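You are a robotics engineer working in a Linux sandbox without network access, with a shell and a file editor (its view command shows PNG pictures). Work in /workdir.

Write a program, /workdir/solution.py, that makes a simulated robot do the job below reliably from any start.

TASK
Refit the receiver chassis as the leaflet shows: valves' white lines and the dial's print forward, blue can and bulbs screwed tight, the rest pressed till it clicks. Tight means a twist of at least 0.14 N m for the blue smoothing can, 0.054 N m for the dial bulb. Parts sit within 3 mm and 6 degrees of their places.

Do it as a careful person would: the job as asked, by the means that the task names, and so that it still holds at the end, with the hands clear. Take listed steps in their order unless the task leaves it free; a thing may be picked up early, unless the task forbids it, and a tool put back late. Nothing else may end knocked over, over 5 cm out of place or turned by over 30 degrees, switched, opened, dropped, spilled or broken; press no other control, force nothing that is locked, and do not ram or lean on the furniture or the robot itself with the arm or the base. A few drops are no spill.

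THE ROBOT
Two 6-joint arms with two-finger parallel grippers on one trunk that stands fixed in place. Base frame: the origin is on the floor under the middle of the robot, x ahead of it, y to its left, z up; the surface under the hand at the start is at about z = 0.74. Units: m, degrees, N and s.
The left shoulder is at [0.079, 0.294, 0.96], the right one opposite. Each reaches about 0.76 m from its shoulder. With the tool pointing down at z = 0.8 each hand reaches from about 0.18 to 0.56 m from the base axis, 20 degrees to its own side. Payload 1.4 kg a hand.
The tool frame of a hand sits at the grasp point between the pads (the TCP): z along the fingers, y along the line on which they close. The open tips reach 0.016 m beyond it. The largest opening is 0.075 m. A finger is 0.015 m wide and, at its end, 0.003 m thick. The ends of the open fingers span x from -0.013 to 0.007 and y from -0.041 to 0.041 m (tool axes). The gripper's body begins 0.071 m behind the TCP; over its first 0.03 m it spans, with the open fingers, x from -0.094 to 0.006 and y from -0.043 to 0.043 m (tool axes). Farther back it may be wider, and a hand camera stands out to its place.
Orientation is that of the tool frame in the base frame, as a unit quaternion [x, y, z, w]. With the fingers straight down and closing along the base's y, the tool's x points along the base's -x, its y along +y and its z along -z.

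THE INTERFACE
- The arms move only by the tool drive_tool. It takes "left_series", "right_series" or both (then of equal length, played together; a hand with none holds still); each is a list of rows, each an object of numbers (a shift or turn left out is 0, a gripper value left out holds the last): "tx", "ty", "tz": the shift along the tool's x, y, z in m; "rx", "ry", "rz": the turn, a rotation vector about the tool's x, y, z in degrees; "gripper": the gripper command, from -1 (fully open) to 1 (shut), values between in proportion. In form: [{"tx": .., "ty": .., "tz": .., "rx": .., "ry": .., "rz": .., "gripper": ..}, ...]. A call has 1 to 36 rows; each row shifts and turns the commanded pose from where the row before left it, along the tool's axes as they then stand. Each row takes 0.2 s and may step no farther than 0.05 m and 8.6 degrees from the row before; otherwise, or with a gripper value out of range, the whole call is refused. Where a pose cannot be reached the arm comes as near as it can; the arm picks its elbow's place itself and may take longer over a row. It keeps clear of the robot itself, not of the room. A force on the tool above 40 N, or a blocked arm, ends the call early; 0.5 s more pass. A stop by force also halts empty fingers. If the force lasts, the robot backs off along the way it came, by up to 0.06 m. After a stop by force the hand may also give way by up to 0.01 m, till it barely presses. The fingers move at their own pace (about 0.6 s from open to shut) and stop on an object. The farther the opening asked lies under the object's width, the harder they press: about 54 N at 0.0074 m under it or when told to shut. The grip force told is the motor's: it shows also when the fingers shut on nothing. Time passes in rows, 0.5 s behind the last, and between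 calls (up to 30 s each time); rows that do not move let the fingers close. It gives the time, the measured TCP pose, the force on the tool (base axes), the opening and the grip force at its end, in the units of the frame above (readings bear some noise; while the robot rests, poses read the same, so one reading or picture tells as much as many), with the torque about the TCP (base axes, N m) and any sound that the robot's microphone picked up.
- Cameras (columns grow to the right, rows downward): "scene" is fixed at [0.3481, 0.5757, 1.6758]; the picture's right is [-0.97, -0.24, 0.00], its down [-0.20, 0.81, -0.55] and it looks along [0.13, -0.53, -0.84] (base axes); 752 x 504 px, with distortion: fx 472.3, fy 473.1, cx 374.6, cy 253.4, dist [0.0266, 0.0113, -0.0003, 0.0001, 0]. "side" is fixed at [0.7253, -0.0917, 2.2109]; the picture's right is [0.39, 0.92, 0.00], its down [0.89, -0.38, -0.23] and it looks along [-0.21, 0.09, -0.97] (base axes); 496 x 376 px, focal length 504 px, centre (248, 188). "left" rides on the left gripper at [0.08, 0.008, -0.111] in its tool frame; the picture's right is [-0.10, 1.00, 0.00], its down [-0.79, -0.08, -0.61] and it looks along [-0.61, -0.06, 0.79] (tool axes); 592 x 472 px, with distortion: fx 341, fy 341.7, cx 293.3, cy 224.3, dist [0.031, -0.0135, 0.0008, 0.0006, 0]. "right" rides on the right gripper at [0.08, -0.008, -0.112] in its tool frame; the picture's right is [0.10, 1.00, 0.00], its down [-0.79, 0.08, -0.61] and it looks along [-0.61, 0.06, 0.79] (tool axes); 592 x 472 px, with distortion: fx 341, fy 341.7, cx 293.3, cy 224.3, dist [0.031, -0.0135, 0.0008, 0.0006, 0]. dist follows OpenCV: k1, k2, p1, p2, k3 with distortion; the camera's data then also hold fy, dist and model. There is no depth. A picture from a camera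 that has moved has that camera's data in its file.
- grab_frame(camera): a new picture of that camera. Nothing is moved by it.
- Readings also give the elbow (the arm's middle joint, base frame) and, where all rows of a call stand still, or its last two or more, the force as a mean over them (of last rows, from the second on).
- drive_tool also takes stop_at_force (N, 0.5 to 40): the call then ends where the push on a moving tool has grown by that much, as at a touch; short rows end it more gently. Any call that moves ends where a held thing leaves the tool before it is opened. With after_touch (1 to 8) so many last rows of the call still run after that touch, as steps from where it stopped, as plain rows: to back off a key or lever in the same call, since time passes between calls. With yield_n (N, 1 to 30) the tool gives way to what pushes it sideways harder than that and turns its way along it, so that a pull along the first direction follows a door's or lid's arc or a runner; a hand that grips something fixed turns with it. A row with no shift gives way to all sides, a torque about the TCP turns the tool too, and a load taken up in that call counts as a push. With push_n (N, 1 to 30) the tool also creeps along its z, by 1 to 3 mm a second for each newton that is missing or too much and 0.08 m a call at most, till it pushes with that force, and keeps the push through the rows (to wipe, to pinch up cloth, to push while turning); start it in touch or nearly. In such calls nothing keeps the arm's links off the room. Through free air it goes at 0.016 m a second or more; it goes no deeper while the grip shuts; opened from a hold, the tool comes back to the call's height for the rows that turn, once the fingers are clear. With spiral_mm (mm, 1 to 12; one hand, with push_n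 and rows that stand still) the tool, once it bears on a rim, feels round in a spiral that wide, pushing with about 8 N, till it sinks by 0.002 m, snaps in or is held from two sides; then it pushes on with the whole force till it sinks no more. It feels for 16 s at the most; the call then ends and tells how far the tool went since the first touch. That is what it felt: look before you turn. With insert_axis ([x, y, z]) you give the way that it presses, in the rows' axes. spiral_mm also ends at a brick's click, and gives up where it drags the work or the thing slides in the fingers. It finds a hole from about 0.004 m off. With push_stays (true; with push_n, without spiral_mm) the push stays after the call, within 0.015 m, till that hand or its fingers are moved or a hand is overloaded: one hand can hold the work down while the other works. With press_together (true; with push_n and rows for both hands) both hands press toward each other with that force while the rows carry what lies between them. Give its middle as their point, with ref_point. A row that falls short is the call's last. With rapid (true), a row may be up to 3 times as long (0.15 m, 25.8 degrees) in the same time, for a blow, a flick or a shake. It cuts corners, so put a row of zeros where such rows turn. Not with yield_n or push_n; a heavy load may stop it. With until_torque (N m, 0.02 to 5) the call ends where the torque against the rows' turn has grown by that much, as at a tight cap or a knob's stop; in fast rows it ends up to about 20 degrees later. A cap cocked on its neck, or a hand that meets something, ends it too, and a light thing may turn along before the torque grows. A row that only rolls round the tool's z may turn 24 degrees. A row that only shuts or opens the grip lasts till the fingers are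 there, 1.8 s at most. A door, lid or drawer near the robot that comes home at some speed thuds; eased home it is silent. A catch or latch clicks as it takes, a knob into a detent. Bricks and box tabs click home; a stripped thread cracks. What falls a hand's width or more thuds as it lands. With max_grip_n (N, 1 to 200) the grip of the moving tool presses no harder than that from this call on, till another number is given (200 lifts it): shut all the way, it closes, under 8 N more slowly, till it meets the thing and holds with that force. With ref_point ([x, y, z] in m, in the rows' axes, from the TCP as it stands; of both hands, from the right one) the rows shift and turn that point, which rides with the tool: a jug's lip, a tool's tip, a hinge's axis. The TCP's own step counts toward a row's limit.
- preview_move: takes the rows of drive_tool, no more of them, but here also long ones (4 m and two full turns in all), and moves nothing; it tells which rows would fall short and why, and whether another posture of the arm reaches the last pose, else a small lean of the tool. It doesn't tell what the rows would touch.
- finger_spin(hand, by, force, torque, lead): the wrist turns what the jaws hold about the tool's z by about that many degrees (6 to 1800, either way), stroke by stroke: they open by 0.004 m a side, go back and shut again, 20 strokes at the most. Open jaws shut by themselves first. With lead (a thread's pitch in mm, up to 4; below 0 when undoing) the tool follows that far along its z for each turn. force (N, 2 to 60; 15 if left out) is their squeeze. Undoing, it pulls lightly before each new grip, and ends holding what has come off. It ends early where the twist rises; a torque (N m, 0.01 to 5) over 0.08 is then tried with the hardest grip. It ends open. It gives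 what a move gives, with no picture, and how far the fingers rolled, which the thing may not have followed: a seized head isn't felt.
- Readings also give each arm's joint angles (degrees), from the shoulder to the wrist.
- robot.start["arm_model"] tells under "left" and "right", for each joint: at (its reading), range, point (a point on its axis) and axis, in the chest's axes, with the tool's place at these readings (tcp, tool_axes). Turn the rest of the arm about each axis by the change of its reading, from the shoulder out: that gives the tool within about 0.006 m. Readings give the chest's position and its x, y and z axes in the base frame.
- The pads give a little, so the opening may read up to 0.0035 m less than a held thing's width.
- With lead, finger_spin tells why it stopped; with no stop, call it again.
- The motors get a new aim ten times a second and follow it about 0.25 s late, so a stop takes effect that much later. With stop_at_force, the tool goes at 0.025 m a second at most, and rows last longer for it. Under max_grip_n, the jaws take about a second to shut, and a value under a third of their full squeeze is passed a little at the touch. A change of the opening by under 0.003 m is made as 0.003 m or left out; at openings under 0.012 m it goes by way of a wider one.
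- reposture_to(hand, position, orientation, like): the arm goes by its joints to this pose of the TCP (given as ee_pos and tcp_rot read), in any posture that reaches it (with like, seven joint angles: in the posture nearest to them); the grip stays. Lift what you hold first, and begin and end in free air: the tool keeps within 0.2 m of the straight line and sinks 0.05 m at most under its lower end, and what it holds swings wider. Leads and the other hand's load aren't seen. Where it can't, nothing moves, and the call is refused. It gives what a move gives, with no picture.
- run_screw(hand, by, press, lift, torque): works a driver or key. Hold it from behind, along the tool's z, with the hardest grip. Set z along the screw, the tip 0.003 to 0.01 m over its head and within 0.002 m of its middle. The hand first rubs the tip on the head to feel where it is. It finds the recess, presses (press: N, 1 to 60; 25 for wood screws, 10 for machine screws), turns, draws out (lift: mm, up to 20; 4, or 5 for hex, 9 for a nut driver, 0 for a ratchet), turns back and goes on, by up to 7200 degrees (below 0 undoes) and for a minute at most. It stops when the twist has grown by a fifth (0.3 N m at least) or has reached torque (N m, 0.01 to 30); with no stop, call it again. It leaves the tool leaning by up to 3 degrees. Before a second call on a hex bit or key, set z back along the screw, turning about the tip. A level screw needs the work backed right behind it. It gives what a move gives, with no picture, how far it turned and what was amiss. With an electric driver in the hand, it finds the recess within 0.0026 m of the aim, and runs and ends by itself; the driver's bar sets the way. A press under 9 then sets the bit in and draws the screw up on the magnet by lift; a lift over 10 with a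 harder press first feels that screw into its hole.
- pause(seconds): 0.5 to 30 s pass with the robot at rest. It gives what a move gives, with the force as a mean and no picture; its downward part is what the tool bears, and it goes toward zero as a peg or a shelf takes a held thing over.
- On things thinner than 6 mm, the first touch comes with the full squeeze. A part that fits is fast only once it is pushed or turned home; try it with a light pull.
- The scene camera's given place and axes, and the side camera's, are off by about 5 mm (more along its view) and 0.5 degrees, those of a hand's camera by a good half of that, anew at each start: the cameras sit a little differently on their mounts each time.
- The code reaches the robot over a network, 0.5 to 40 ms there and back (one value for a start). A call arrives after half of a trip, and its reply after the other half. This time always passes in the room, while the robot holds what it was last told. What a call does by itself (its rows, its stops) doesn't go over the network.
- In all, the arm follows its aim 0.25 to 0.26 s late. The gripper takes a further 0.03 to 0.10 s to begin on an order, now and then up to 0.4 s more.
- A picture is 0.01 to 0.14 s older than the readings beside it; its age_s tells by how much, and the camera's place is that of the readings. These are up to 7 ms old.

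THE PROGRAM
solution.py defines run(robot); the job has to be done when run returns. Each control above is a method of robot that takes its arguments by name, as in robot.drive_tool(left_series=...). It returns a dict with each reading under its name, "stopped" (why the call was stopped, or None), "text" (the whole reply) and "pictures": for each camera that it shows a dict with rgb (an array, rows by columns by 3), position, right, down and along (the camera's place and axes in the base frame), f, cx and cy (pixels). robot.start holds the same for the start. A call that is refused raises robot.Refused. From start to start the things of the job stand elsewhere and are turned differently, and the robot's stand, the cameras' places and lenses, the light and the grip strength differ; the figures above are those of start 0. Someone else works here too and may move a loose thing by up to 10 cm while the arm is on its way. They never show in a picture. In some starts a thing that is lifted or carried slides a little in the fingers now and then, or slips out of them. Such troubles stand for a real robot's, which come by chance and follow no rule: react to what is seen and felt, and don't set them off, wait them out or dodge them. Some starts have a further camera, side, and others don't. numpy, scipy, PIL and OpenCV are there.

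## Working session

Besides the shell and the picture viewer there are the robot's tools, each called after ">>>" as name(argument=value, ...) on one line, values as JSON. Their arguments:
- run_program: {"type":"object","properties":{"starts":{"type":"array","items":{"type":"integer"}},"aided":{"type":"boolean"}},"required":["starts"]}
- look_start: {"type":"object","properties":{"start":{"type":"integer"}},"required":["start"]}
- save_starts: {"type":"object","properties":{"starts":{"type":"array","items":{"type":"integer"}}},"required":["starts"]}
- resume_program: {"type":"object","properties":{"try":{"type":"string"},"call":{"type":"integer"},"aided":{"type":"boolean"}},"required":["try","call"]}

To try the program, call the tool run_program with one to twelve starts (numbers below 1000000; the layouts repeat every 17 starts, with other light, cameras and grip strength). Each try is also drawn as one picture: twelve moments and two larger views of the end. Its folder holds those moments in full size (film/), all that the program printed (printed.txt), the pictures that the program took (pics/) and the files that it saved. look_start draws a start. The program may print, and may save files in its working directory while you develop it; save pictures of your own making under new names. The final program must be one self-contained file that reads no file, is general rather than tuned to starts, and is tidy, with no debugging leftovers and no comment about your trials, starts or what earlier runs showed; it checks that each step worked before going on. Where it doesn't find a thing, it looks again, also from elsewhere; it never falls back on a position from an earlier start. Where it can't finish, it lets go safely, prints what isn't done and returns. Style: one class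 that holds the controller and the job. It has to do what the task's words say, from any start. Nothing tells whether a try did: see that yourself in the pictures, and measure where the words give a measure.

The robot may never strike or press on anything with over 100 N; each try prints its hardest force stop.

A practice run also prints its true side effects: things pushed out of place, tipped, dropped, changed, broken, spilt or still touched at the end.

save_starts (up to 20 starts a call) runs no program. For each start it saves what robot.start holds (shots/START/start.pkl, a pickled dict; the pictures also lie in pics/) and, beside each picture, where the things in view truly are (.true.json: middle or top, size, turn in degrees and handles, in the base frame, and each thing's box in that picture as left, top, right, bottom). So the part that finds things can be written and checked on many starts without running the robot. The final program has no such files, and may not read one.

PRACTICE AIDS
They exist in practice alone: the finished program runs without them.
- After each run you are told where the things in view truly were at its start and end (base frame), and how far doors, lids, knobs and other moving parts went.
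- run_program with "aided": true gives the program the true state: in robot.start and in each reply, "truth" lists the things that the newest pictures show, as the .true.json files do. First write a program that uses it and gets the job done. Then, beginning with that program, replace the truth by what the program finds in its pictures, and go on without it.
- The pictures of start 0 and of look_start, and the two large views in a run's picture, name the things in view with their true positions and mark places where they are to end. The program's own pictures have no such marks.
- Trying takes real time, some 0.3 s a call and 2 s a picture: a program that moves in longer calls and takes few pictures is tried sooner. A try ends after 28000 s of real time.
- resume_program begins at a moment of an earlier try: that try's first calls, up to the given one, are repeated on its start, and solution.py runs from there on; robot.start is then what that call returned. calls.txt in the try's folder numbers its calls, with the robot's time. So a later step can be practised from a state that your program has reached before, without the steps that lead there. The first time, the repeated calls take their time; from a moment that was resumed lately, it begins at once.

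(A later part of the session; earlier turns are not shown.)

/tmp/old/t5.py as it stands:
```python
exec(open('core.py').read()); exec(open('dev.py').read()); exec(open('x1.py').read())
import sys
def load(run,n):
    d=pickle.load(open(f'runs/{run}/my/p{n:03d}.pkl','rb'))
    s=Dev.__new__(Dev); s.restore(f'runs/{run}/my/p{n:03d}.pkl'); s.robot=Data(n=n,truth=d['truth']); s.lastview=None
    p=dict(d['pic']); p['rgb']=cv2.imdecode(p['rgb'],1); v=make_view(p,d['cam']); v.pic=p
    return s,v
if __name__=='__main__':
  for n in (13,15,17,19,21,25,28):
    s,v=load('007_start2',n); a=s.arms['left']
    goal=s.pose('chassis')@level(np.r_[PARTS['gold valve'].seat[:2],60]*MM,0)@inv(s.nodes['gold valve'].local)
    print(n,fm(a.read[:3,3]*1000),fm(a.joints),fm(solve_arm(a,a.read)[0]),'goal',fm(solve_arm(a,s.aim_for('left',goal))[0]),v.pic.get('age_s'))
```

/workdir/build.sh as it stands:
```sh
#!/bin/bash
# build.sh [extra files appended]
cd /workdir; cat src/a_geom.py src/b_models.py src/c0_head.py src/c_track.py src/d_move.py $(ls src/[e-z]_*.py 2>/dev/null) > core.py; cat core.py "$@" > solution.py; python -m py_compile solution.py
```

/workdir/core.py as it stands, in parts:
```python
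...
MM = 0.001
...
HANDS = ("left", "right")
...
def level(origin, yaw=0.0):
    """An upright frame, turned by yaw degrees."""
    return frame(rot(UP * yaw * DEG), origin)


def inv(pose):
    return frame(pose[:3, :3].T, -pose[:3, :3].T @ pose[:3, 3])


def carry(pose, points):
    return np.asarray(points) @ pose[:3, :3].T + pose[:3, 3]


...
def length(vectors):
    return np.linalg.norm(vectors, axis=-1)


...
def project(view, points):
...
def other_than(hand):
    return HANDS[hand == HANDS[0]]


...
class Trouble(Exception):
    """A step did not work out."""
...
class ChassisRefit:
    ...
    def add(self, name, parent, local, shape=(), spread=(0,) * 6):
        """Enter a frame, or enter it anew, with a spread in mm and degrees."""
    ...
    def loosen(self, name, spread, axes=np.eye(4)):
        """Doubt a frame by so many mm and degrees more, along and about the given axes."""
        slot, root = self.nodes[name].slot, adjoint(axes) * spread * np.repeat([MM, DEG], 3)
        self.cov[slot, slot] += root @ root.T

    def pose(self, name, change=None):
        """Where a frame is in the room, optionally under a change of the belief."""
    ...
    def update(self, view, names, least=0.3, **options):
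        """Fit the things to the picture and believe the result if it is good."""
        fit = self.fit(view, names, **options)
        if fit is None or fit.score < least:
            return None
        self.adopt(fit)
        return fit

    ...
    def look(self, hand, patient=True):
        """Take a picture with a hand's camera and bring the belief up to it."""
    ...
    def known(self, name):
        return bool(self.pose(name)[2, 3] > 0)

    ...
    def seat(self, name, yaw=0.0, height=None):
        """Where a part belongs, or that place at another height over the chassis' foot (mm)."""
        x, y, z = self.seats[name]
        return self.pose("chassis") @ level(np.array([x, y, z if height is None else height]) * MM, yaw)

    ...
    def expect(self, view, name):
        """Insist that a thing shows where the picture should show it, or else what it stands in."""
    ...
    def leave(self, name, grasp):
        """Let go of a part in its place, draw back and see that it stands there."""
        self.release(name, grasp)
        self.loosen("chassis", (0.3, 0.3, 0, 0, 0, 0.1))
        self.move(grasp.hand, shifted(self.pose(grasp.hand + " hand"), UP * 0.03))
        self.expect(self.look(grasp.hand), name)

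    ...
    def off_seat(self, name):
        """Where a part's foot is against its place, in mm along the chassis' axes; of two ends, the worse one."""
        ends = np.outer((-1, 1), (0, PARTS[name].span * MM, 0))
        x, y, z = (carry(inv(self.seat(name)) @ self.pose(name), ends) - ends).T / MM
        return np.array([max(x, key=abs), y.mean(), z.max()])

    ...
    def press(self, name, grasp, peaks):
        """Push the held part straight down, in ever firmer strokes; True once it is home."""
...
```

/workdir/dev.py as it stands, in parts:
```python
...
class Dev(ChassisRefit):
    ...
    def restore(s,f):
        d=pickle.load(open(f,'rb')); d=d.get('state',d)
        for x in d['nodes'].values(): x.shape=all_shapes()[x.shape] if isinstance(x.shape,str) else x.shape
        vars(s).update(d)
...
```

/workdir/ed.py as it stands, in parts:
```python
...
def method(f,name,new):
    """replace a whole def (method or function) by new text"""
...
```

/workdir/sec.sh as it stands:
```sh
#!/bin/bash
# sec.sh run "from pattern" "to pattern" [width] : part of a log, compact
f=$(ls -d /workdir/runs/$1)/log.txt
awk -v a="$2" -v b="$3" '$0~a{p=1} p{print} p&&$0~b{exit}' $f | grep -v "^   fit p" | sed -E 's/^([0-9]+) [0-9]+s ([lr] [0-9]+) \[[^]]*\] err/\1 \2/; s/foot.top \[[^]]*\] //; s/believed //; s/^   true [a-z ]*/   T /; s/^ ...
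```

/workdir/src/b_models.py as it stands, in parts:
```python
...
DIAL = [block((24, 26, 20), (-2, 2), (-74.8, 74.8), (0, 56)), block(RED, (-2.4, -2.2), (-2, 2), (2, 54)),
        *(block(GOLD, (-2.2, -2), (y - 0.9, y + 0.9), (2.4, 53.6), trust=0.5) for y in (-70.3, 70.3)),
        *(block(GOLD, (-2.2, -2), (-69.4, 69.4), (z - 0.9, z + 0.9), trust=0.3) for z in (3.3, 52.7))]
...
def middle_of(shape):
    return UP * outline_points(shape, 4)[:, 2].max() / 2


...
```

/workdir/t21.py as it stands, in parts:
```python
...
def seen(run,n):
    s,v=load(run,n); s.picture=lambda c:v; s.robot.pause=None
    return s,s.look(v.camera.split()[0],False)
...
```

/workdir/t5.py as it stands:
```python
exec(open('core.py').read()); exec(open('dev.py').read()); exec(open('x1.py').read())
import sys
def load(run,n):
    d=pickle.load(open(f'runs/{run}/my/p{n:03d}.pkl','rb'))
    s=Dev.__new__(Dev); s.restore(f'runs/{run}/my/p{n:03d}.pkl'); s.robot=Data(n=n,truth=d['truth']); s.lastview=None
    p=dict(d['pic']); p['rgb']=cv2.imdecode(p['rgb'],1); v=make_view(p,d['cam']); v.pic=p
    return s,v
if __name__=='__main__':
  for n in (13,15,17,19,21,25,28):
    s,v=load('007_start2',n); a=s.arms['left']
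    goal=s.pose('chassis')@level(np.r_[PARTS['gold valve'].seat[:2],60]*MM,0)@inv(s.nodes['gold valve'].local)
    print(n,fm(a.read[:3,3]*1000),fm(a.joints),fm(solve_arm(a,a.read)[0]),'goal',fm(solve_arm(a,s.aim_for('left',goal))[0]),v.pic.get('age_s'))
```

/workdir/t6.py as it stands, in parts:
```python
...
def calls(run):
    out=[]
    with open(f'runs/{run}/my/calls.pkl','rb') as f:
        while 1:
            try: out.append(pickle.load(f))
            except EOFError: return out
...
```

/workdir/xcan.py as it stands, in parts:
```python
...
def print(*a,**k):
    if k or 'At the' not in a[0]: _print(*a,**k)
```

```bash
cd /workdir; ./sec.sh 060_start227 "BIASED" "XXX" 150 | grep -v "^[0-9]* [lr] " | head -60; echo; ./sec.sh 060_start2 "BIASED" "XXX" 150 | grep -v "^[0-9]* [lr] " | head -60
```

```text
BIASED (0, 4.5, 0)
 p42r off [-.4 10.2] h 66.1 tilt 2.5 ch .78 held .80
 T [483 3 831] yaw -3 tilt 2 | [478.8 .0 831.0] yaw -4 tilt 2.5 
 p43l off [-.4 9.9] h 66.0 tilt 2.0 ch .68 held .71
 T [483 3 831] yaw -3 tilt 2 | [478.9 -.1 831.5] yaw -4 tilt 2.0 
=== press dial glass (call 43)
 p45r off [-.4 5.6] h 58.3 tilt 3.8 ch .78 held .42
 T [482 0 822] yaw -4 tilt 9 | [478.6 -5.2 821.6] yaw -4 tilt 3.8 
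 p46l off [-.4 10.4] h 65.6 tilt 9.0 ch .67 held .69
 T [482 0 822] yaw -4 tilt 9 | [478.8 -3.0 822.4] yaw -4 tilt 9.0 
 p48r off [-.3 10.3] h 65.6 tilt 9.2 ch .79 held .79
 T [483 0 822] yaw -4 tilt 9 | [478.9 -3.2 822.1] yaw -4 tilt 9.2 
 p49l off [.3 10.4] h 65.8 tilt 9.3 ch .67 held .69
 T [483 0 822] yaw -4 tilt 9 | [478.9 -3.2 822.2] yaw -4 tilt 9.3 
 p52r dial glass .86 in hand [2.7 -1.5 32.1]
LEFT dial glass 
SEAT dial glass [-.9 .0 .2 .0 -.8 .6]
 T [482 0 822] yaw -4 tilt 10 | [477.9 -9.0 810.2] yaw -3 tilt .8 
 p53l dial glass .16 in hand [-65.3 -5.5 284.4]
SEATED? False [-1.2 10.9 24.7]
 T [482 0 822] yaw -4 tilt 10 | [478.1 -2.8 822.4] yaw -3 tilt 9.8 
TROUBLE <run_path>.Trouble: the dial glass does not sit in its clips
=== draw_back (call 53)
=== fetch dial glass (call 60)
PLAN dial glass fitting right lean 20 turn 90 yaw 0 skew 0 sweep 0 ease .94
 p62r dial glass .82 in hand [19.9 1.3 42.6]
 p64r dial glass .77 in hand [-2.6 .8 5.3]
 p66r dial glass .79 in hand [-4.5 -1.4 2.3]
 p69r off [-1.8 8.7] h 88.7 tilt 9.3 ch .76 held .83
 T [481 -1 846] yaw -4 tilt 9 | [477.8 -4.6 845.1] yaw -4 tilt 9.3 
=== enter dial glass (call 69)
 p71r off [-2.5 1.9] h 85.0 tilt .9 ch .76 held .77
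 T [481 -4 853] yaw -3 tilt 0 | [477.1 -7.2 852.1] yaw -3 tilt .9 
 p73l off [-2.4 .6] h 85.7 tilt .8 ch .71 held .69
 T [481 -5 853] yaw -3 tilt 1 | [477.1 -7.8 852.8] yaw -3 tilt .8 
 p75r off [-.6 -.4] h 69.3 tilt .2 ch .78 held .78
 T [482 -6 837] yaw -3 tilt 0 | [478.0 -9.3 837.0] yaw -4 tilt .2 
 p76l off [-.6 0] h 69.0 tilt .1 ch .71 held .68
 T [482 -6 837] yaw -3 tilt 0 | [478.1 -8.9 836.9] yaw -4 tilt .1 
LINED 2
 p78r off [.1 -.7] h 53.5 tilt .5 ch .78 held .77
 T [482 -6 820] yaw -4 tilt 0 | [478.6 -9.9 820.9] yaw -4 tilt .5 
 p79l off [.1 -.9] h 53.0 tilt .5 ch .68 held .67
 T [482 -6 820] yaw -4 tilt 0 | [478.6 -9.6 820.3] yaw -4 tilt .5 
=== press dial glass (call 79)
 p81r off [.5 -.2] h 42.4 tilt .3 ch .75 held .74
 T [483 -6 810] yaw -3 tilt 0 | [478.9 -9.3 810.1] yaw -4 tilt .3 
 p82l off [.5 -.3] h 42.2 tilt .4 ch .67 held .57
 T [483 -6 810] yaw -3 tilt 0 | [478.9 -9.1 809.8] yaw -4 tilt .4 
 p84r off [.4 -.4] h 41.8 tilt .2 ch .75 held .75
 T [483 -6 810] yaw -4 tilt 0 | [478.9 -9.4 809.7] yaw -4 tilt .2 
 p85l off [.5 -.4] h 42.0 tilt .4 ch .67 held .56
 T [483 -6 810] yaw -4 tilt 0 | [478.9 -9.2 809.7] yaw -4 tilt .4 
 p88r dial glass .88 in hand [8.6 -.4 34.3]
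LEFT dial glass 
SEAT dial glass [-.2 0 .0 0 -.1 .1]
 T [482 -6 810] yaw -4 tilt 0 | [478.6 -9.0 810.0] yaw -4 tilt .1 
 p89l dial glass .59 in hand [-85.7 -10.4 323.2]
SEATED? True [-.1 -.1 .1]
 T [482 -6 810] yaw -4 tilt 0 | [478.4 -9.1 809.8] yaw -4 tilt .3 

BIASED (0, 4.5, 0)
 p43r off [1.6 8.9] h 65.2 tilt 1.8 ch .72 held .77
 T [464 2 831] yaw 2 tilt 2 | [464.8 2.2 831.0] yaw 2 tilt 1.8 
 p44l off [1.6 9.2] h 65.8 tilt 2.1 ch .72 held .70
 T [464 2 831] yaw 2 tilt 2 | [464.8 2.4 831.2] yaw 2 tilt 2.1 
=== press dial glass (call 44)
 p46r off [1.5 6.2] h 59.5 tilt 4.6 ch .73 held .65
 T [464 0 823] yaw 2 tilt 9 | [465.0 -1.8 821.7] yaw 2 tilt 4.6 
 p47l off [1.5 10.1] h 65.4 tilt 8.7 ch .71 held .67
 T [464 0 823] yaw 2 tilt 9 | [464.9 .0 822.5] yaw 2 tilt 8.7 
 p49r off [1.4 9.4] h 64.3 tilt 8.1 ch .73 held .77
 T [464 0 822] yaw 2 tilt 9 | [464.9 -.4 822.2] yaw 2 tilt 8.1 
 p50l off [1.5 10.4] h 65.8 tilt 9.2 ch .72 held .66
 T [464 0 822] yaw 2 tilt 9 | [464.9 .1 822.3] yaw 2 tilt 9.2 
 p52r off [1.6 8.8] h 64.9 tilt 8.2 ch .73 held .79
 T [464 -1 823] yaw 2 tilt 9 | [464.8 -1.0 822.7] yaw 2 tilt 8.2 
 p53l off [1.6 9.4] h 65.5 tilt 8.8 ch .72 held .65
 T [464 -1 823] yaw 2 tilt 9 | [464.8 -.7 822.5] yaw 2 tilt 8.8 
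 p55r off [1.2 8.9] h 64.9 tilt 8.9 ch .73 held .78
 T [464 -1 822] yaw 3 tilt 10 | [464.6 -1.2 821.8] yaw 2 tilt 8.9 
 p56l off [1.2 9.3] h 65.5 tilt 9.2 ch .71 held .65
 T [464 -1 822] yaw 3 tilt 10 | [464.6 -1.0 822.0] yaw 2 tilt 9.2 
SEATED? False [1.2 9.3 23.5]
 T [464 -1 822] yaw 3 tilt 10 | [464.6 -1.0 822.0] yaw 2 tilt 9.2 
TROUBLE <run_path>.Trouble: the dial glass does not go down in its clips
=== draw_back (call 56)
=== fetch dial glass (call 63)
=== enter dial glass (call 63)
 p65r off [-1.4 1.1] h 84.5 tilt .5 ch .73 held .79
 T [462 -5 852] yaw 3 tilt 1 | [462.5 -4.9 851.9] yaw 2 tilt .5 
 p67l off [-1.4 1.1] h 84.9 tilt .9 ch .74 held .72
 T [462 -5 852] yaw 3 tilt 1 | [462.6 -5.1 851.9] yaw 2 tilt .9 
 p69r off [-.2 -.3] h 70.2 tilt .4 ch .74 held .77
 T [463 -6 837] yaw 3 tilt 0 | [463.8 -5.9 837.7] yaw 2 tilt .4 
 p70l off [-.2 -.1] h 69.3 tilt .1 ch .72 held .70
 T [463 -6 837] yaw 3 tilt 0 | [463.8 -5.8 837.2] yaw 2 tilt .1 
LINED 2
 p72r off [.2 -1.9] h 54.2 tilt .8 ch .74 held .76
 T [463 -7 821] yaw 3 tilt 0 | [464.2 -7.2 821.2] yaw 2 tilt .8 
 p73l off [.2 -1.0] h 52.9 tilt .1 ch .70 held .69
 T [463 -7 821] yaw 3 tilt 0 | [464.1 -6.7 820.8] yaw 2 tilt .1 
=== press dial glass (call 73)
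 p75r off [.9 -.7] h 46.6 tilt .7 ch .74 held .75
 T [464 -6 813] yaw 3 tilt 0 | [464.7 -6.1 813.7] yaw 2 tilt .7 
 p76l off [.9 -.3] h 45.4 tilt .2 ch .70 held .66
 T [464 -6 813] yaw 3 tilt 0 | [464.6 -5.9 813.1] yaw 2 tilt .2 
 p78r off [.7 -1.0] h 45.9 tilt .8 ch .75 held .73
 T [464 -6 813] yaw 3 tilt 0 | [464.6 -6.4 813.0] yaw 2 tilt .8 
 p79l off [.7 -.3] h 45.4 tilt .1 ch .70 held .67
 T [464 -6 814] yaw 3 tilt 0 | [464.5 -6.0 813.4] yaw 2 tilt .1 
 p81r off [.2 -1.1] h 42.8 tilt .6 ch .74 held .72
 T [463 -7 810] yaw 3 tilt 0 | [464.0 -6.6 810.2] yaw 2 tilt .6 
 p82l off [.2 -.8] h 41.9 tilt .4 ch .71 held .67
 T [463 -7 810] yaw 3 tilt 0 | [464.0 -6.5 809.8] yaw 2 tilt .4 
 p84r off [.3 -1.2] h 42.5 tilt .8 ch .75 held .74
 T [463 -7 810] yaw 3 tilt 0 | [463.9 -6.7 809.9] yaw 2 tilt .8 
 p85l off [.3 -.8] h 41.9 tilt .6 ch .71 held .65
 T [463 -7 810] yaw 3 tilt 0 | [463.9 -6.6 809.8] yaw 2 tilt .6 
 p88r dial glass .80 in hand [.1 1.1 45.7]
LEFT dial glass 
```

```bash
cd /workdir; cat > e61.py <<'EOF'
from ed import *
method('src/j_job.py','seat_dial','''
    def seat_dial(self, name, grasp):
        """Press the dial glass down, let go, and see from its face that both its ends are down in their clips."""
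        if not self.press(name, grasp, (14, 20, 25, 29)):
            self.entered = None  # it is to be lifted out again
            raise Trouble(f"the {name} does not go down in its clips")
        self.leave(name, grasp)
        view = self.look(other_than(grasp.hand))
        self.add(name, "chassis", inv(self.pose("chassis")) @ self.seat(name), DIAL)
        self.loosen(name, (0.5, 5, 7, 5, 1, 0.5), level(middle_of(DIAL)))
        fit = self.update(view, [name])
        view.seen[name] = fit.score if fit else 0
        self.expect(view, name)
        if np.abs(self.off_seat(name)).max() > 2.5:
            raise Trouble(f"the {name} does not sit in its clips")
        self.done.add(name)
''')
EOF
python e61.py
cat > xb.py <<'EOF'
def BIAS(robot):
    global FORCE
    k=int(round(robot.start['right_ee_pos'][0]*1e4+robot.start['left_ee_pos'][1]*1e4))
    import glob
    k=int(os.getcwd().split('start')[-1].split('/')[0]) if 'start' in os.getcwd() else k
    FORCE,b=[(2,(0,4.5,0)),(2,(0,-4.5,0)),(1,(0,-4.5,0)),(0,(2,0,1.8)),(0,(-2,0,1.8)),(0,(0,0,0))][k%6]; print('force',FORCE,os.getcwd()); return b
EOF
./build.sh dev.py x1.py xdial.py xb.py
```

```text
(no output)
```

>>> run_program(starts=[3,4,6,7,8,9,10,13], aided=true)

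```text
start 3: the program ran to its end; ended at 134 s after 59 calls; force stops 0; side effects: none; picture: runs/061_start3/film.png
truly, at the start (base frame, m): receiver chassis middle [0.606, -0.011, 0.784], turned -93.0 degrees; black dial glass middle [0.502, -0.393, 0.774], turned -169.0 degrees; red valve middle [0.507, 0.234, 0.787], turned -70.0 degrees; gold valve middle [0.443, 0.24, 0.787], turned -130.0 degrees; grey valve middle [0.513, 0.3, 0.783], turned -85.0 degrees; glass valve middle [0.577, 0.294, 0.792], turned -110.0 degrees; black valve middle [0.571, 0.228, 0.789], turned -55.0 degrees; cream tuning drum middle [0.449, 0.305, 0.758], turned -95.0 degrees; copper coil can middle [0.58, -0.236, 0.779], turned -90.0 degrees; silver valve screen middle [0.518, 0.414, 0.771], turned -98.0 degrees; copper coil can middle [0.58, -0.302, 0.779], turned -90.0 degrees; silver valve screen middle [0.626, 0.411, 0.771], turned -108.0 degrees; blue smoothing can middle [0.516, -0.302, 0.781], turned -90.0 degrees; green voltage plug middle [0.516, -0.236, 0.758], turned -90.0 degrees; dial bulb middle [0.452, -0.236, 0.761], turned -90.0 degrees; dial bulb middle [0.452, -0.302, 0.761], turned -90.0 degrees
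truly, at the end (base frame, m): receiver chassis middle [0.606, -0.011, 0.784], turned -93.0 degrees; black dial glass middle [0.542, -0.009, 0.81], turned -92.0 degrees; red valve middle [0.507, 0.234, 0.787], turned -70.0 degrees; gold valve middle [0.443, 0.24, 0.787], turned -130.0 degrees; grey valve middle [0.513, 0.3, 0.783], turned -85.0 degrees; glass valve middle [0.577, 0.294, 0.792], turned -110.0 degrees; black valve middle [0.571, 0.228, 0.789], turned -55.0 degrees; cream tuning drum middle [0.449, 0.305, 0.758], turned -95.0 degrees; copper coil can middle [0.58, -0.236, 0.779], turned -90.0 degrees; silver valve screen middle [0.518, 0.414, 0.771], turned -98.0 degrees; copper coil can middle [0.58, -0.302, 0.779], turned -90.0 degrees; silver valve screen middle [0.626, 0.411, 0.771], turned -108.0 degrees; blue smoothing can middle [0.516, -0.302, 0.781], turned -90.0 degrees; green voltage plug middle [0.516, -0.236, 0.758], turned -90.0 degrees; dial bulb middle [0.452, -0.236, 0.761], turned -90.0 degrees; dial bulb middle [0.452, -0.302, 0.761], turned -90.0 degrees
force 0 /workdir/runs/061_start3
bias (2, 0, 1.8)
The chassis is refitted.
line-ups 2

start 4: the program ran to its end; ended at 147 s after 70 calls; force stops 0; side effects: none; picture: runs/061_start4/film.png
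truly, at the start (base frame, m): receiver chassis middle [0.532, 0.009, 0.784], turned -89.0 degrees; black dial glass middle [0.522, -0.401, 0.774], turned -149.0 degrees; red valve middle [0.518, 0.227, 0.787], turned -67.0 degrees; gold valve middle [0.454, 0.228, 0.787], turned -127.0 degrees; grey valve middle [0.52, 0.292, 0.783], turned -82.0 degrees; glass valve middle [0.584, 0.291, 0.792], turned -107.0 degrees; black valve middle [0.582, 0.225, 0.789], turned -52.0 degrees; cream tuning drum middle [0.457, 0.294, 0.758], turned -92.0 degrees; copper coil can middle [0.594, -0.228, 0.779], turned -102.0 degrees; silver valve screen middle [0.495, 0.378, 0.771], turned -117.0 degrees; copper coil can middle [0.58, -0.293, 0.779], turned -102.0 degrees; silver valve screen middle [0.698, 0.261, 0.771], turned -55.0 degrees; blue smoothing can middle [0.518, -0.28, 0.781], turned -102.0 degrees; green voltage plug middle [0.531, -0.215, 0.758], turned -102.0 degrees; dial bulb middle [0.468, -0.202, 0.761], turned -102.0 degrees; dial bulb middle [0.455, -0.267, 0.761], turned -102.0 degrees
truly, at the end (base frame, m): receiver chassis middle [0.532, 0.009, 0.784], turned -89.0 degrees; black dial glass middle [0.468, 0.008, 0.81], turned -89.0 degrees; red valve middle [0.518, 0.227, 0.787], turned -67.0 degrees; gold valve middle [0.454, 0.228, 0.787], turned -127.0 degrees; grey valve middle [0.52, 0.292, 0.783], turned -82.0 degrees; glass valve middle [0.584, 0.291, 0.792], turned -107.0 degrees; black valve middle [0.582, 0.225, 0.789], turned -52.0 degrees; cream tuning drum middle [0.457, 0.294, 0.758], turned -92.0 degrees; copper coil can middle [0.594, -0.228, 0.779], turned -102.0 degrees; silver valve screen middle [0.495, 0.378, 0.771], turned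 -117.0 degrees; copper coil can middle [0.58, -0.293, 0.779], turned -102.0 degrees; silver valve screen middle [0.698, 0.261, 0.771], turned -55.0 degrees; blue smoothing can middle [0.518, -0.28, 0.781], turned -102.0 degrees; green voltage plug middle [0.531, -0.215, 0.758], turned -102.0 degrees; dial bulb middle [0.468, -0.202, 0.761], turned -102.0 degrees; dial bulb middle [0.455, -0.267, 0.761], turned -102.0 degrees
force 0 /workdir/runs/061_start4
bias (-2, 0, 1.8)
The chassis is refitted.
line-ups 2

start 6: the program ran to its end; ended at 193 s after 94 calls; force stops 0; side effects: none; picture: runs/061_start6/film.png
truly, at the start (base frame, m): receiver chassis middle [0.546, -0.01, 0.784], turned -94.0 degrees; black dial glass middle [0.509, -0.412, 0.774], turned -157.0 degrees; red valve middle [0.497, 0.224, 0.787], turned -68.0 degrees; gold valve middle [0.433, 0.227, 0.787], turned -128.0 degrees; grey valve middle [0.501, 0.29, 0.783], turned -83.0 degrees; glass valve middle [0.565, 0.286, 0.792], turned -108.0 degrees; black valve middle [0.561, 0.22, 0.789], turned -53.0 degrees; cream tuning drum middle [0.437, 0.293, 0.758], turned -93.0 degrees; copper coil can middle [0.601, -0.239, 0.779], turned -95.0 degrees; silver valve screen middle [0.474, 0.403, 0.771], turned -58.0 degrees; copper coil can middle [0.595, -0.304, 0.779], turned -95.0 degrees; silver valve screen middle [0.555, 0.359, 0.771], turned -81.0 degrees; blue smoothing can middle [0.531, -0.299, 0.781], turned -95.0 degrees; green voltage plug middle [0.537, -0.233, 0.758], turned -95.0 degrees; dial bulb middle [0.473, -0.228, 0.761], turned -95.0 degrees; dial bulb middle [0.468, -0.294, 0.761], turned -95.0 degrees
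truly, at the end (base frame, m): receiver chassis middle [0.546, -0.01, 0.784], turned -94.0 degrees; black dial glass middle [0.482, -0.007, 0.81], turned -94.0 degrees; red valve middle [0.497, 0.224, 0.787], turned -68.0 degrees; gold valve middle [0.433, 0.227, 0.787], turned -128.0 degrees; grey valve middle [0.501, 0.29, 0.783], turned -83.0 degrees; glass valve middle [0.565, 0.286, 0.792], turned -108.0 degrees; black valve middle [0.561, 0.22, 0.789], turned -53.0 degrees; cream tuning drum middle [0.437, 0.293, 0.758], turned -93.0 degrees; copper coil can middle [0.601, -0.239, 0.779], turned -95.0 degrees; silver valve screen middle [0.474, 0.403, 0.771], turned -58.0 degrees; copper coil can middle [0.595, -0.304, 0.779], turned -95.0 degrees; silver valve screen middle [0.555, 0.359, 0.771], turned -81.0 degrees; blue smoothing can middle [0.531, -0.299, 0.781], turned -95.0 degrees; green voltage plug middle [0.537, -0.233, 0.758], turned -95.0 degrees; dial bulb middle [0.473, -0.228, 0.761], turned -95.0 degrees; dial bulb middle [0.468, -0.294, 0.761], turned -95.0 degrees
force 2 /workdir/runs/061_start6
bias (0, 4.5, 0)
At the dial glass: the dial glass does not sit in its clips.
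The chassis is refitted.
line-ups 2

start 7: the program ran to its end; ended at 134 s after 58 calls; force stops 0; side effects: none; picture: runs/061_start7/film.png
truly, at the start (base frame, m): receiver chassis middle [0.528, -0.01, 0.784], turned -90.0 degrees; black dial glass middle [0.642, -0.4, 0.774], turned -145.0 degrees; red valve middle [0.535, 0.202, 0.787], turned -69.0 degrees; gold valve middle [0.472, 0.207, 0.787], turned -129.0 degrees; grey valve middle [0.54, 0.268, 0.783], turned -84.0 degrees; glass valve middle [0.604, 0.263, 0.792], turned -109.0 degrees; black valve middle [0.599, 0.197, 0.789], turned -54.0 degrees; cream tuning drum middle [0.477, 0.273, 0.758], turned -94.0 degrees; copper coil can middle [0.602, -0.23, 0.779], turned -90.0 degrees; silver valve screen middle [0.457, 0.371, 0.771], turned -103.0 degrees; copper coil can middle [0.602, -0.296, 0.779], turned -90.0 degrees; silver valve screen middle [0.533, 0.358, 0.771], turned -77.0 degrees; blue smoothing can middle [0.538, -0.296, 0.781], turned -90.0 degrees; green voltage plug middle [0.538, -0.23, 0.758], turned -90.0 degrees; dial bulb middle [0.474, -0.229, 0.761], turned -90.0 degrees; dial bulb middle [0.474, -0.295, 0.761], turned -90.0 degrees
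truly, at the end (base frame, m): receiver chassis middle [0.528, -0.01, 0.784], turned -90.0 degrees; black dial glass middle [0.464, -0.009, 0.81], turned -90.0 degrees; red valve middle [0.535, 0.202, 0.787], turned -69.0 degrees; gold valve middle [0.472, 0.207, 0.787], turned -129.0 degrees; grey valve middle [0.54, 0.268, 0.783], turned -84.0 degrees; glass valve middle [0.604, 0.263, 0.792], turned -109.0 degrees; black valve middle [0.599, 0.197, 0.789], turned -54.0 degrees; cream tuning drum middle [0.477, 0.273, 0.758], turned -94.0 degrees; copper coil can middle [0.602, -0.23, 0.779], turned -90.0 degrees; silver valve screen middle [0.457, 0.371, 0.771], turned -103.0 degrees; copper coil can middle [0.602, -0.296, 0.779], turned -90.0 degrees; silver valve screen middle [0.533, 0.358, 0.771], turned -77.0 degrees; blue smoothing can middle [0.538, -0.296, 0.781], turned -90.0 degrees; green voltage plug middle [0.538, -0.23, 0.758], turned -90.0 degrees; dial bulb middle [0.474, -0.229, 0.761], turned -90.0 degrees; dial bulb middle [0.474, -0.295, 0.761], turned -90.0 degrees
force 2 /workdir/runs/061_start7
bias (0, -4.5, 0)
The chassis is refitted.
line-ups 1

start 8: the program ran to its end; ended at 204 s after 97 calls; force stops 0; side effects: none; picture: runs/061_start8/film.png
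truly, at the start (base frame, m): receiver chassis middle [0.616, 0.008, 0.784], turned -92.0 degrees; black dial glass middle [0.476, -0.393, 0.774], turned -162.0 degrees; red valve middle [0.56, 0.233, 0.787], turned -62.0 degrees; gold valve middle [0.496, 0.23, 0.787], turned -122.0 degrees; grey valve middle [0.556, 0.299, 0.783], turned -77.0 degrees; glass valve middle [0.62, 0.303, 0.792], turned -102.0 degrees; black valve middle [0.624, 0.237, 0.789], turned -47.0 degrees; cream tuning drum middle [0.492, 0.296, 0.758], turned -87.0 degrees; copper coil can middle [0.587, -0.223, 0.779], turned -90.0 degrees; silver valve screen middle [0.52, 0.382, 0.771], turned -88.0 degrees; copper coil can middle [0.587, -0.289, 0.779], turned -90.0 degrees; silver valve screen middle [0.696, 0.362, 0.771], turned -100.0 degrees; blue smoothing can middle [0.523, -0.29, 0.781], turned -90.0 degrees; green voltage plug middle [0.523, -0.224, 0.758], turned -90.0 degrees; dial bulb middle [0.459, -0.224, 0.761], turned -90.0 degrees; dial bulb middle [0.459, -0.29, 0.761], turned -90.0 degrees
truly, at the end (base frame, m): receiver chassis middle [0.616, 0.008, 0.784], turned -92.0 degrees; black dial glass middle [0.552, 0.009, 0.81], turned -92.0 degrees; red valve middle [0.56, 0.233, 0.787], turned -62.0 degrees; gold valve middle [0.496, 0.23, 0.787], turned -122.0 degrees; grey valve middle [0.556, 0.299, 0.783], turned -77.0 degrees; glass valve middle [0.62, 0.303, 0.792], turned -102.0 degrees; black valve middle [0.624, 0.237, 0.789], turned -47.0 degrees; cream tuning drum middle [0.492, 0.296, 0.758], turned -87.0 degrees; copper coil can middle [0.587, -0.223, 0.779], turned -90.0 degrees; silver valve screen middle [0.52, 0.382, 0.771], turned -88.0 degrees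; copper coil can middle [0.587, -0.289, 0.779], turned -90.0 degrees; silver valve screen middle [0.696, 0.362, 0.771], turned -100.0 degrees; blue smoothing can middle [0.523, -0.29, 0.781], turned -90.0 degrees; green voltage plug middle [0.523, -0.224, 0.758], turned -90.0 degrees; dial bulb middle [0.459, -0.224, 0.761], turned -90.0 degrees; dial bulb middle [0.459, -0.29, 0.761], turned -90.0 degrees
force 1 /workdir/runs/061_start8
bias (0, -4.5, 0)
At the dial glass: the dial glass does not go down in its clips.
The chassis is refitted.
line-ups 2

start 9: the program ran to its end; ended at 143 s after 60 calls; force stops 0; side effects: none; picture: runs/061_start9/film.png
truly, at the start (base frame, m): receiver chassis middle [0.563, 0.0, 0.784], turned -89.0 degrees; black dial glass middle [0.569, -0.406, 0.774], turned -162.0 degrees; red valve middle [0.484, 0.235, 0.787], turned -70.0 degrees; gold valve middle [0.42, 0.241, 0.787], turned -130.0 degrees; grey valve middle [0.49, 0.3, 0.783], turned -85.0 degrees; glass valve middle [0.553, 0.294, 0.792], turned -110.0 degrees; black valve middle [0.547, 0.229, 0.789], turned -55.0 degrees; cream tuning drum middle [0.426, 0.306, 0.758], turned -95.0 degrees; copper coil can middle [0.616, -0.221, 0.779], turned -87.0 degrees; silver valve screen middle [0.429, 0.38, 0.771], turned -69.0 degrees; copper coil can middle [0.62, -0.287, 0.779], turned -87.0 degrees; silver valve screen middle [0.689, 0.247, 0.771], turned -87.0 degrees; blue smoothing can middle [0.556, -0.29, 0.781], turned -87.0 degrees; green voltage plug middle [0.553, -0.224, 0.758], turned -87.0 degrees; dial bulb middle [0.489, -0.227, 0.761], turned -87.0 degrees; dial bulb middle [0.492, -0.293, 0.761], turned -87.0 degrees
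truly, at the end (base frame, m): receiver chassis middle [0.563, 0.0, 0.784], turned -89.0 degrees; black dial glass middle [0.499, -0.001, 0.81], turned -89.0 degrees; red valve middle [0.484, 0.235, 0.787], turned -70.0 degrees; gold valve middle [0.42, 0.241, 0.787], turned -130.0 degrees; grey valve middle [0.49, 0.3, 0.783], turned -85.0 degrees; glass valve middle [0.553, 0.294, 0.792], turned -110.0 degrees; black valve middle [0.547, 0.229, 0.789], turned -55.0 degrees; cream tuning drum middle [0.426, 0.306, 0.758], turned -95.0 degrees; copper coil can middle [0.616, -0.221, 0.779], turned -87.0 degrees; silver valve screen middle [0.429, 0.38, 0.771], turned -69.0 degrees; copper coil can middle [0.62, -0.287, 0.779], turned -87.0 degrees; silver valve screen middle [0.689, 0.247, 0.771], turned -87.0 degrees; blue smoothing can middle [0.556, -0.29, 0.781], turned -87.0 degrees; green voltage plug middle [0.553, -0.224, 0.758], turned -87.0 degrees; dial bulb middle [0.489, -0.227, 0.761], turned -87.0 degrees; dial bulb middle [0.492, -0.293, 0.761], turned -87.0 degrees
force 0 /workdir/runs/061_start9
bias (2, 0, 1.8)
The chassis is refitted.
line-ups 2

start 10: the program ran to its end; ended at 168 s after 83 calls; force stops 0; side effects: none; picture: runs/061_start10/film.png
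truly, at the start (base frame, m): receiver chassis middle [0.609, 0.003, 0.784], turned -83.0 degrees; black dial glass middle [0.503, -0.406, 0.774], turned -167.0 degrees; red valve middle [0.552, 0.234, 0.787], turned -60.0 degrees; gold valve middle [0.488, 0.228, 0.787], turned -120.0 degrees; grey valve middle [0.545, 0.3, 0.783], turned -75.0 degrees; glass valve middle [0.609, 0.306, 0.792], turned -100.0 degrees; black valve middle [0.615, 0.24, 0.789], turned -45.0 degrees; cream tuning drum middle [0.482, 0.294, 0.758], turned -85.0 degrees; copper coil can middle [0.592, -0.217, 0.779], turned -89.0 degrees; silver valve screen middle [0.435, 0.403, 0.771], turned -89.0 degrees; copper coil can middle [0.593, -0.283, 0.779], turned -89.0 degrees; silver valve screen middle [0.563, 0.394, 0.771], turned -91.0 degrees; blue smoothing can middle [0.529, -0.284, 0.781], turned -89.0 degrees; green voltage plug middle [0.528, -0.218, 0.758], turned -89.0 degrees; dial bulb middle [0.464, -0.22, 0.761], turned -89.0 degrees; dial bulb middle [0.465, -0.286, 0.761], turned -89.0 degrees
truly, at the end (base frame, m): receiver chassis middle [0.609, 0.003, 0.784], turned -83.0 degrees; black dial glass middle [0.546, -0.004, 0.81], turned -83.0 degrees; red valve middle [0.552, 0.234, 0.787], turned -60.0 degrees; gold valve middle [0.488, 0.228, 0.787], turned -120.0 degrees; grey valve middle [0.545, 0.3, 0.783], turned -75.0 degrees; glass valve middle [0.609, 0.306, 0.792], turned -100.0 degrees; black valve middle [0.615, 0.24, 0.789], turned -45.0 degrees; cream tuning drum middle [0.482, 0.294, 0.758], turned -85.0 degrees; copper coil can middle [0.592, -0.217, 0.779], turned -89.0 degrees; silver valve screen middle [0.435, 0.403, 0.771], turned -89.0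 degrees; copper coil can middle [0.593, -0.283, 0.779], turned -89.0 degrees; silver valve screen middle [0.563, 0.394, 0.771], turned -91.0 degrees; blue smoothing can middle [0.529, -0.284, 0.781], turned -89.0 degrees; green voltage plug middle [0.528, -0.218, 0.758], turned -89.0 degrees; dial bulb middle [0.464, -0.22, 0.761], turned -89.0 degrees; dial bulb middle [0.465, -0.286, 0.761], turned -89.0 degrees
force 0 /workdir/runs/061_start10
bias (-2, 0, 1.8)
The chassis is refitted.
line-ups 3

start 13: the program ran to its end; ended at 202 s after 99 calls; force stops 0; side effects: none; picture: runs/061_start13/film.png
truly, at the start (base frame, m): receiver chassis middle [0.554, -0.007, 0.784], turned -92.0 degrees; black dial glass middle [0.423, -0.4, 0.774], turned -174.0 degrees; red valve middle [0.452, 0.22, 0.787], turned -58.0 degrees; gold valve middle [0.388, 0.212, 0.787], turned -118.0 degrees; grey valve middle [0.443, 0.286, 0.783], turned -73.0 degrees; glass valve middle [0.507, 0.294, 0.792], turned -98.0 degrees; black valve middle [0.515, 0.229, 0.789], turned -43.0 degrees; cream tuning drum middle [0.38, 0.278, 0.758], turned -83.0 degrees; copper coil can middle [0.574, -0.225, 0.779], turned -84.0 degrees; silver valve screen middle [0.478, 0.399, 0.771], turned -114.0 degrees; copper coil can middle [0.581, -0.291, 0.779], turned -84.0 degrees; silver valve screen middle [0.682, 0.31, 0.771], turned -80.0 degrees; blue smoothing can middle [0.518, -0.297, 0.781], turned -84.0 degrees; green voltage plug middle [0.511, -0.232, 0.758], turned -84.0 degrees; dial bulb middle [0.447, -0.238, 0.761], turned -84.0 degrees; dial bulb middle [0.454, -0.304, 0.761], turned -84.0 degrees
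truly, at the end (base frame, m): receiver chassis middle [0.554, -0.007, 0.784], turned -92.0 degrees; black dial glass middle [0.49, -0.006, 0.81], turned -91.0 degrees; red valve middle [0.452, 0.22, 0.787], turned -58.0 degrees; gold valve middle [0.388, 0.212, 0.787], turned -118.0 degrees; grey valve middle [0.443, 0.286, 0.783], turned -73.0 degrees; glass valve middle [0.507, 0.294, 0.792], turned -98.0 degrees; black valve middle [0.515, 0.229, 0.789], turned -43.0 degrees; cream tuning drum middle [0.38, 0.278, 0.758], turned -83.0 degrees; copper coil can middle [0.574, -0.225, 0.779], turned -84.0 degrees; silver valve screen middle [0.478, 0.399, 0.771], turned -114.0 degrees; copper coil can middle [0.581, -0.291, 0.779], turned -84.0 degrees; silver valve screen middle [0.682, 0.31, 0.771], turned -80.0 degrees; blue smoothing can middle [0.518, -0.297, 0.781], turned -84.0 degrees; green voltage plug middle [0.511, -0.232, 0.758], turned -84.0 degrees; dial bulb middle [0.447, -0.238, 0.761], turned -84.0 degrees; dial bulb middle [0.454, -0.304, 0.761], turned -84.0 degrees
force 2 /workdir/runs/061_start13
bias (0, -4.5, 0)
At the dial glass: the dial glass does not sit in its clips.
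The chassis is refitted.
line-ups 2
```

```bash
cd /workdir; for d in runs/061_*; do echo "$d: $(grep -B1 'SEATED' $d/log.txt | grep -v '^--' | tr '\n' ' ' | tr -s ' ')"; done; cat > t61.py <<'EOF'
exec(open('t5.py').read().split("if __name__")[0])
import glob
best=[]
for run in ('058_start227','058_start230'):
  for f in sorted(glob.glob(f'runs/{run}/my/p*.pkl')):
    n=int(f[-7:-4]); d=pickle.load(open(f,'rb'))
    if d['cam'] not in HANDS: continue
    s=Dev.__new__(Dev); s.restore(f)
    if not s.known('leaflet'): continue
    cam=inv(s.pose(d['cam']+' camera'))
    P=carry(s.pose('leaflet'),np.array([[0,212,2],[0,-212,2],[146,-212,262],[146,212,262]])*MM); p=carry(cam,P)
    if (p[:,2]>0.05).all():
        u=p[:,:2]/p[:,2:]; ins=((abs(u[:,0])<.86)&(abs(u[:,1])<.68))
        if ins[0] and ins[1]: best.append((length(p.mean(0)),run,n,P))
best.sort(key=lambda b:b[0]); ims=[]
for _,run,n,P in best[:2]:
    s,v=load(run,n); px=project(v,carry(inv(s.pose(v.camera)),P)).astype(np.float32)
    H=cv2.getPerspectiveTransform(px,np.float32([[0,700],[1000,700],[1000,0],[0,0]]))
    ims.append(cv2.warpPerspective(v.pic['rgb'][:,:,::-1],H,(1000,700),flags=cv2.INTER_CUBIC))
cv2.imwrite('v/a.png',np.hstack(ims))
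EOF
python t61.py
```

```text
runs/061_start10:  fit p80 dial glass 0.56 n=191 SEATED? True [0.5 0.7 1.1] 
runs/061_start13:  fit p56 dial glass 0.64 n=192 SEATED? False [0.4 -5.3 23.1] fit p96 dial glass 0.55 n=184 SEATED? True [0.6 -0.6 0.2] 
runs/061_start3:  fit p56 dial glass 0.56 n=191 SEATED? True [0.6 -0.5 0.5] 
runs/061_start4:  fit p67 dial glass 0.52 n=174 SEATED? True [0.6 -0.4 -0.3] 
runs/061_start6:  fit p55 dial glass 0.60 n=212 SEATED? False [0.4 7.9 24.0] fit p91 dial glass 0.48 n=165 SEATED? True [0.7 -0.3 0.2] 
runs/061_start7:  fit p55 dial glass 0.60 n=186 SEATED? True [-0.5 0.5 -0.6] 
runs/061_start8:  true dial glass [552 9 822] foot/top [0.782, 0.861] yaw -1.0 tilt 9 | believed [545.1 8.1 821.7] yaw -1.4 tilt 9.8 SEATED? False [1.0 -5.3 24.1] fit p94 dial glass 0.56 n=191 SEATED? True [0.5 -0.2 0.8] 
runs/061_start9:  fit p57 dial glass 0.52 n=186 SEATED? True [0.6 0.1 1.1] 
```

View /workdir/v/a.png

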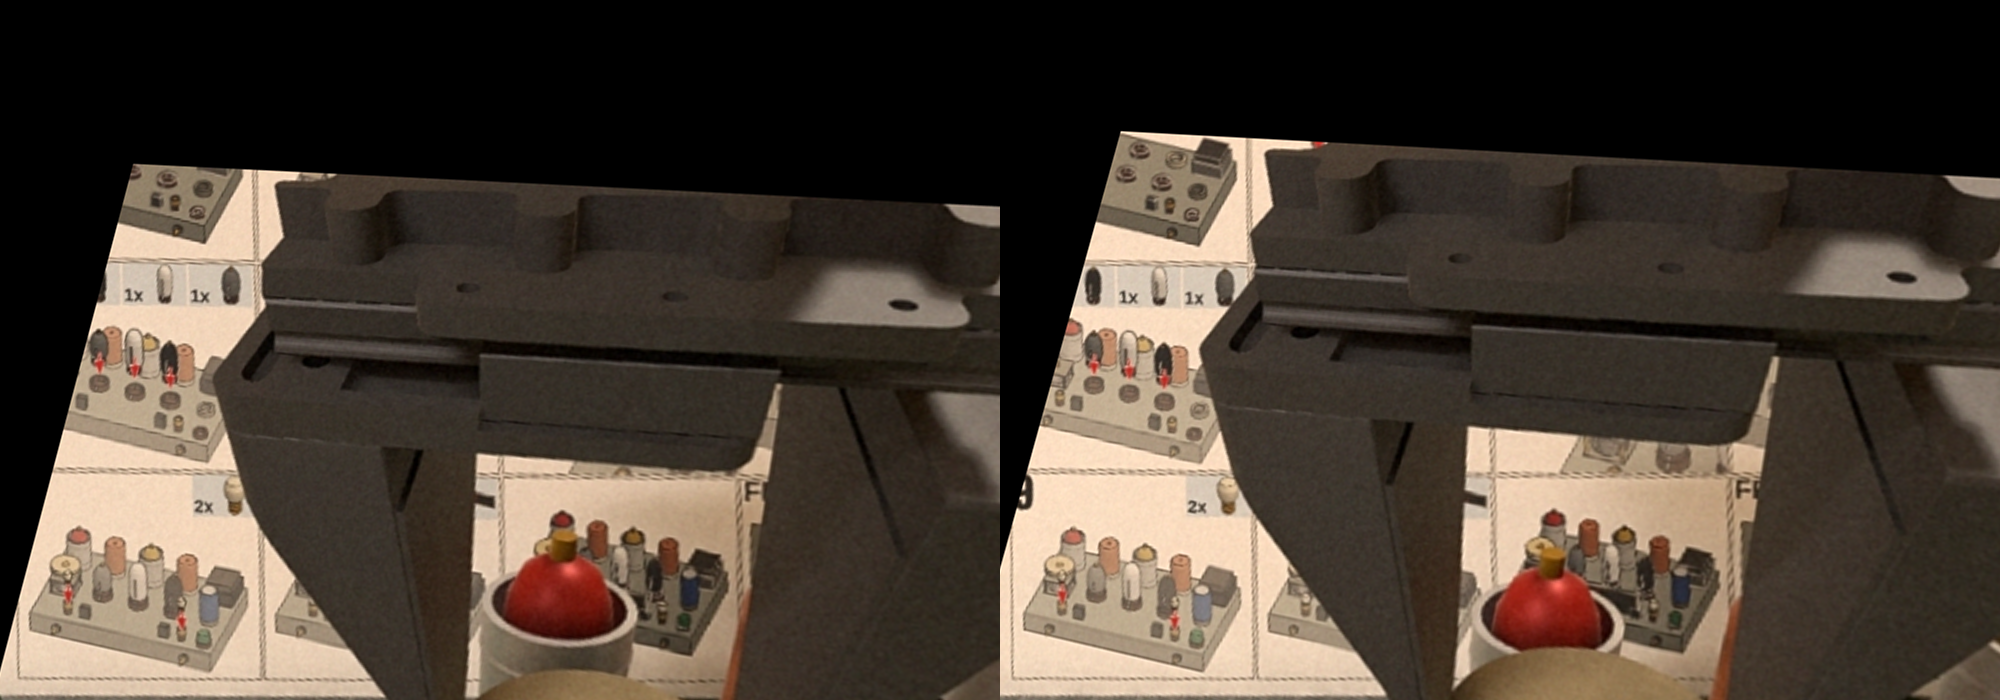

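```bash
cd /workdir; ./sec.sh 060_start2 "LINED 2" "LEFT" 150 | grep -v "^ T"; for d in runs/061_*; do echo $d; awk '/=== press dial/{p=1} /LEFT|TROUBLE/{p=0} p' $d/log.txt | grep -E "^ +p[0-9]+l off" | awk '{printf "%s ", $(NF-6)}'; echo; done; python - <<'EOF'
import pickle,glob
for d in sorted(glob.glob('/workdir/runs/06[01]_*')):
    f=open(d+'/my/calls.pkl','rb'); out=[]
    while True:
        try: c=pickle.load(f)
        except EOFError: break
        out+=[(c['n'],l) for l in c['text'].split('\n') if 'heard' in l]
    print(d[-14:],out)
EOF
```

```text
LINED 2
71 r 17 z846.4 [.9 .8 -3.7 .2 -.1 0] F [2 1 -1] [-.01 -.01 -.01] gap 3.5 55.0  
 p72r off [.2 -1.9] h 54.2 tilt .8 ch .74 held .76
 p73l off [.2 -1.0] h 52.9 tilt .1 ch .70 held .69
=== press dial glass (call 73)
74 r 12 z838.5 [-.3 1.1 -.2 -.2 .2 -.1] F [-8 -6 -1] [.04 -.06 .02] gap 3.5 55.6  
 p75r off [.9 -.7] h 46.6 tilt .7 ch .74 held .75
 p76l off [.9 -.3] h 45.4 tilt .2 ch .70 held .66
77 r 16 z837.9 [-.4 .5 -.8 -.2 .2 .0] F [-7 -7 -1] [.02 -.05 .02] gap 3.5 54.8  
 p78r off [.7 -1.0] h 45.9 tilt .8 ch .75 held .73
 p79l off [.7 -.3] h 45.4 tilt .1 ch .70 held .67
80 r 20 z835.2 [0 -.6 -3.5 -.3 -.2 0] F [2 2 -1] [-.03 -.01 .00] gap 3.5 55.1  
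 p81r off [.2 -1.1] h 42.8 tilt .6 ch .74 held .72
 p82l off [.2 -.8] h 41.9 tilt .4 ch .71 held .67
83 r 26 z835.3 [-.3 -.5 -3.4 0 -.4 0] F [0 0 -1] [-.03 .01 -.03] gap 3.5 54.7  
 p84r off [.3 -1.2] h 42.5 tilt .8 ch .75 held .74
 p85l off [.3 -.8] h 41.9 tilt .6 ch .71 held .65
86 r 1 z838.7 [0 -.2 0 -.1 -.2 .0] F [-1 -1 0] [.03 -.01 -.01] gap 28.3 .1  
87 r 9 z876.1 [-.4 -.5 2.7 .3 -.3 .2] F [-1 -1 -1] [-.02 -.02 .00] gap 28.3 .1  
 p88r dial glass .80 in hand [.1 1.1 45.7]
LEFT dial glass 
runs/061_start10
44.3 44.4 
runs/061_start13
63.3 65.3 41.3 42.3 
runs/061_start3
42.4 42.8 
runs/061_start4
42.4 42.4 
runs/061_start6
65.6 65.9 43.1 43.2 
runs/061_start7
42.6 42.2 
runs/061_start8
61.5 64.5 65.4 66.1 42.2 44.7 
runs/061_start9
42.7 42.6 
uns/060_start1 []
uns/060_start2 []
s/060_start227 []
s/060_start230 []
ns/061_start10 []
ns/061_start13 []
uns/061_start3 []
uns/061_start4 []
uns/061_start6 []
uns/061_start7 []
uns/061_start8 []
uns/061_start9 []
```

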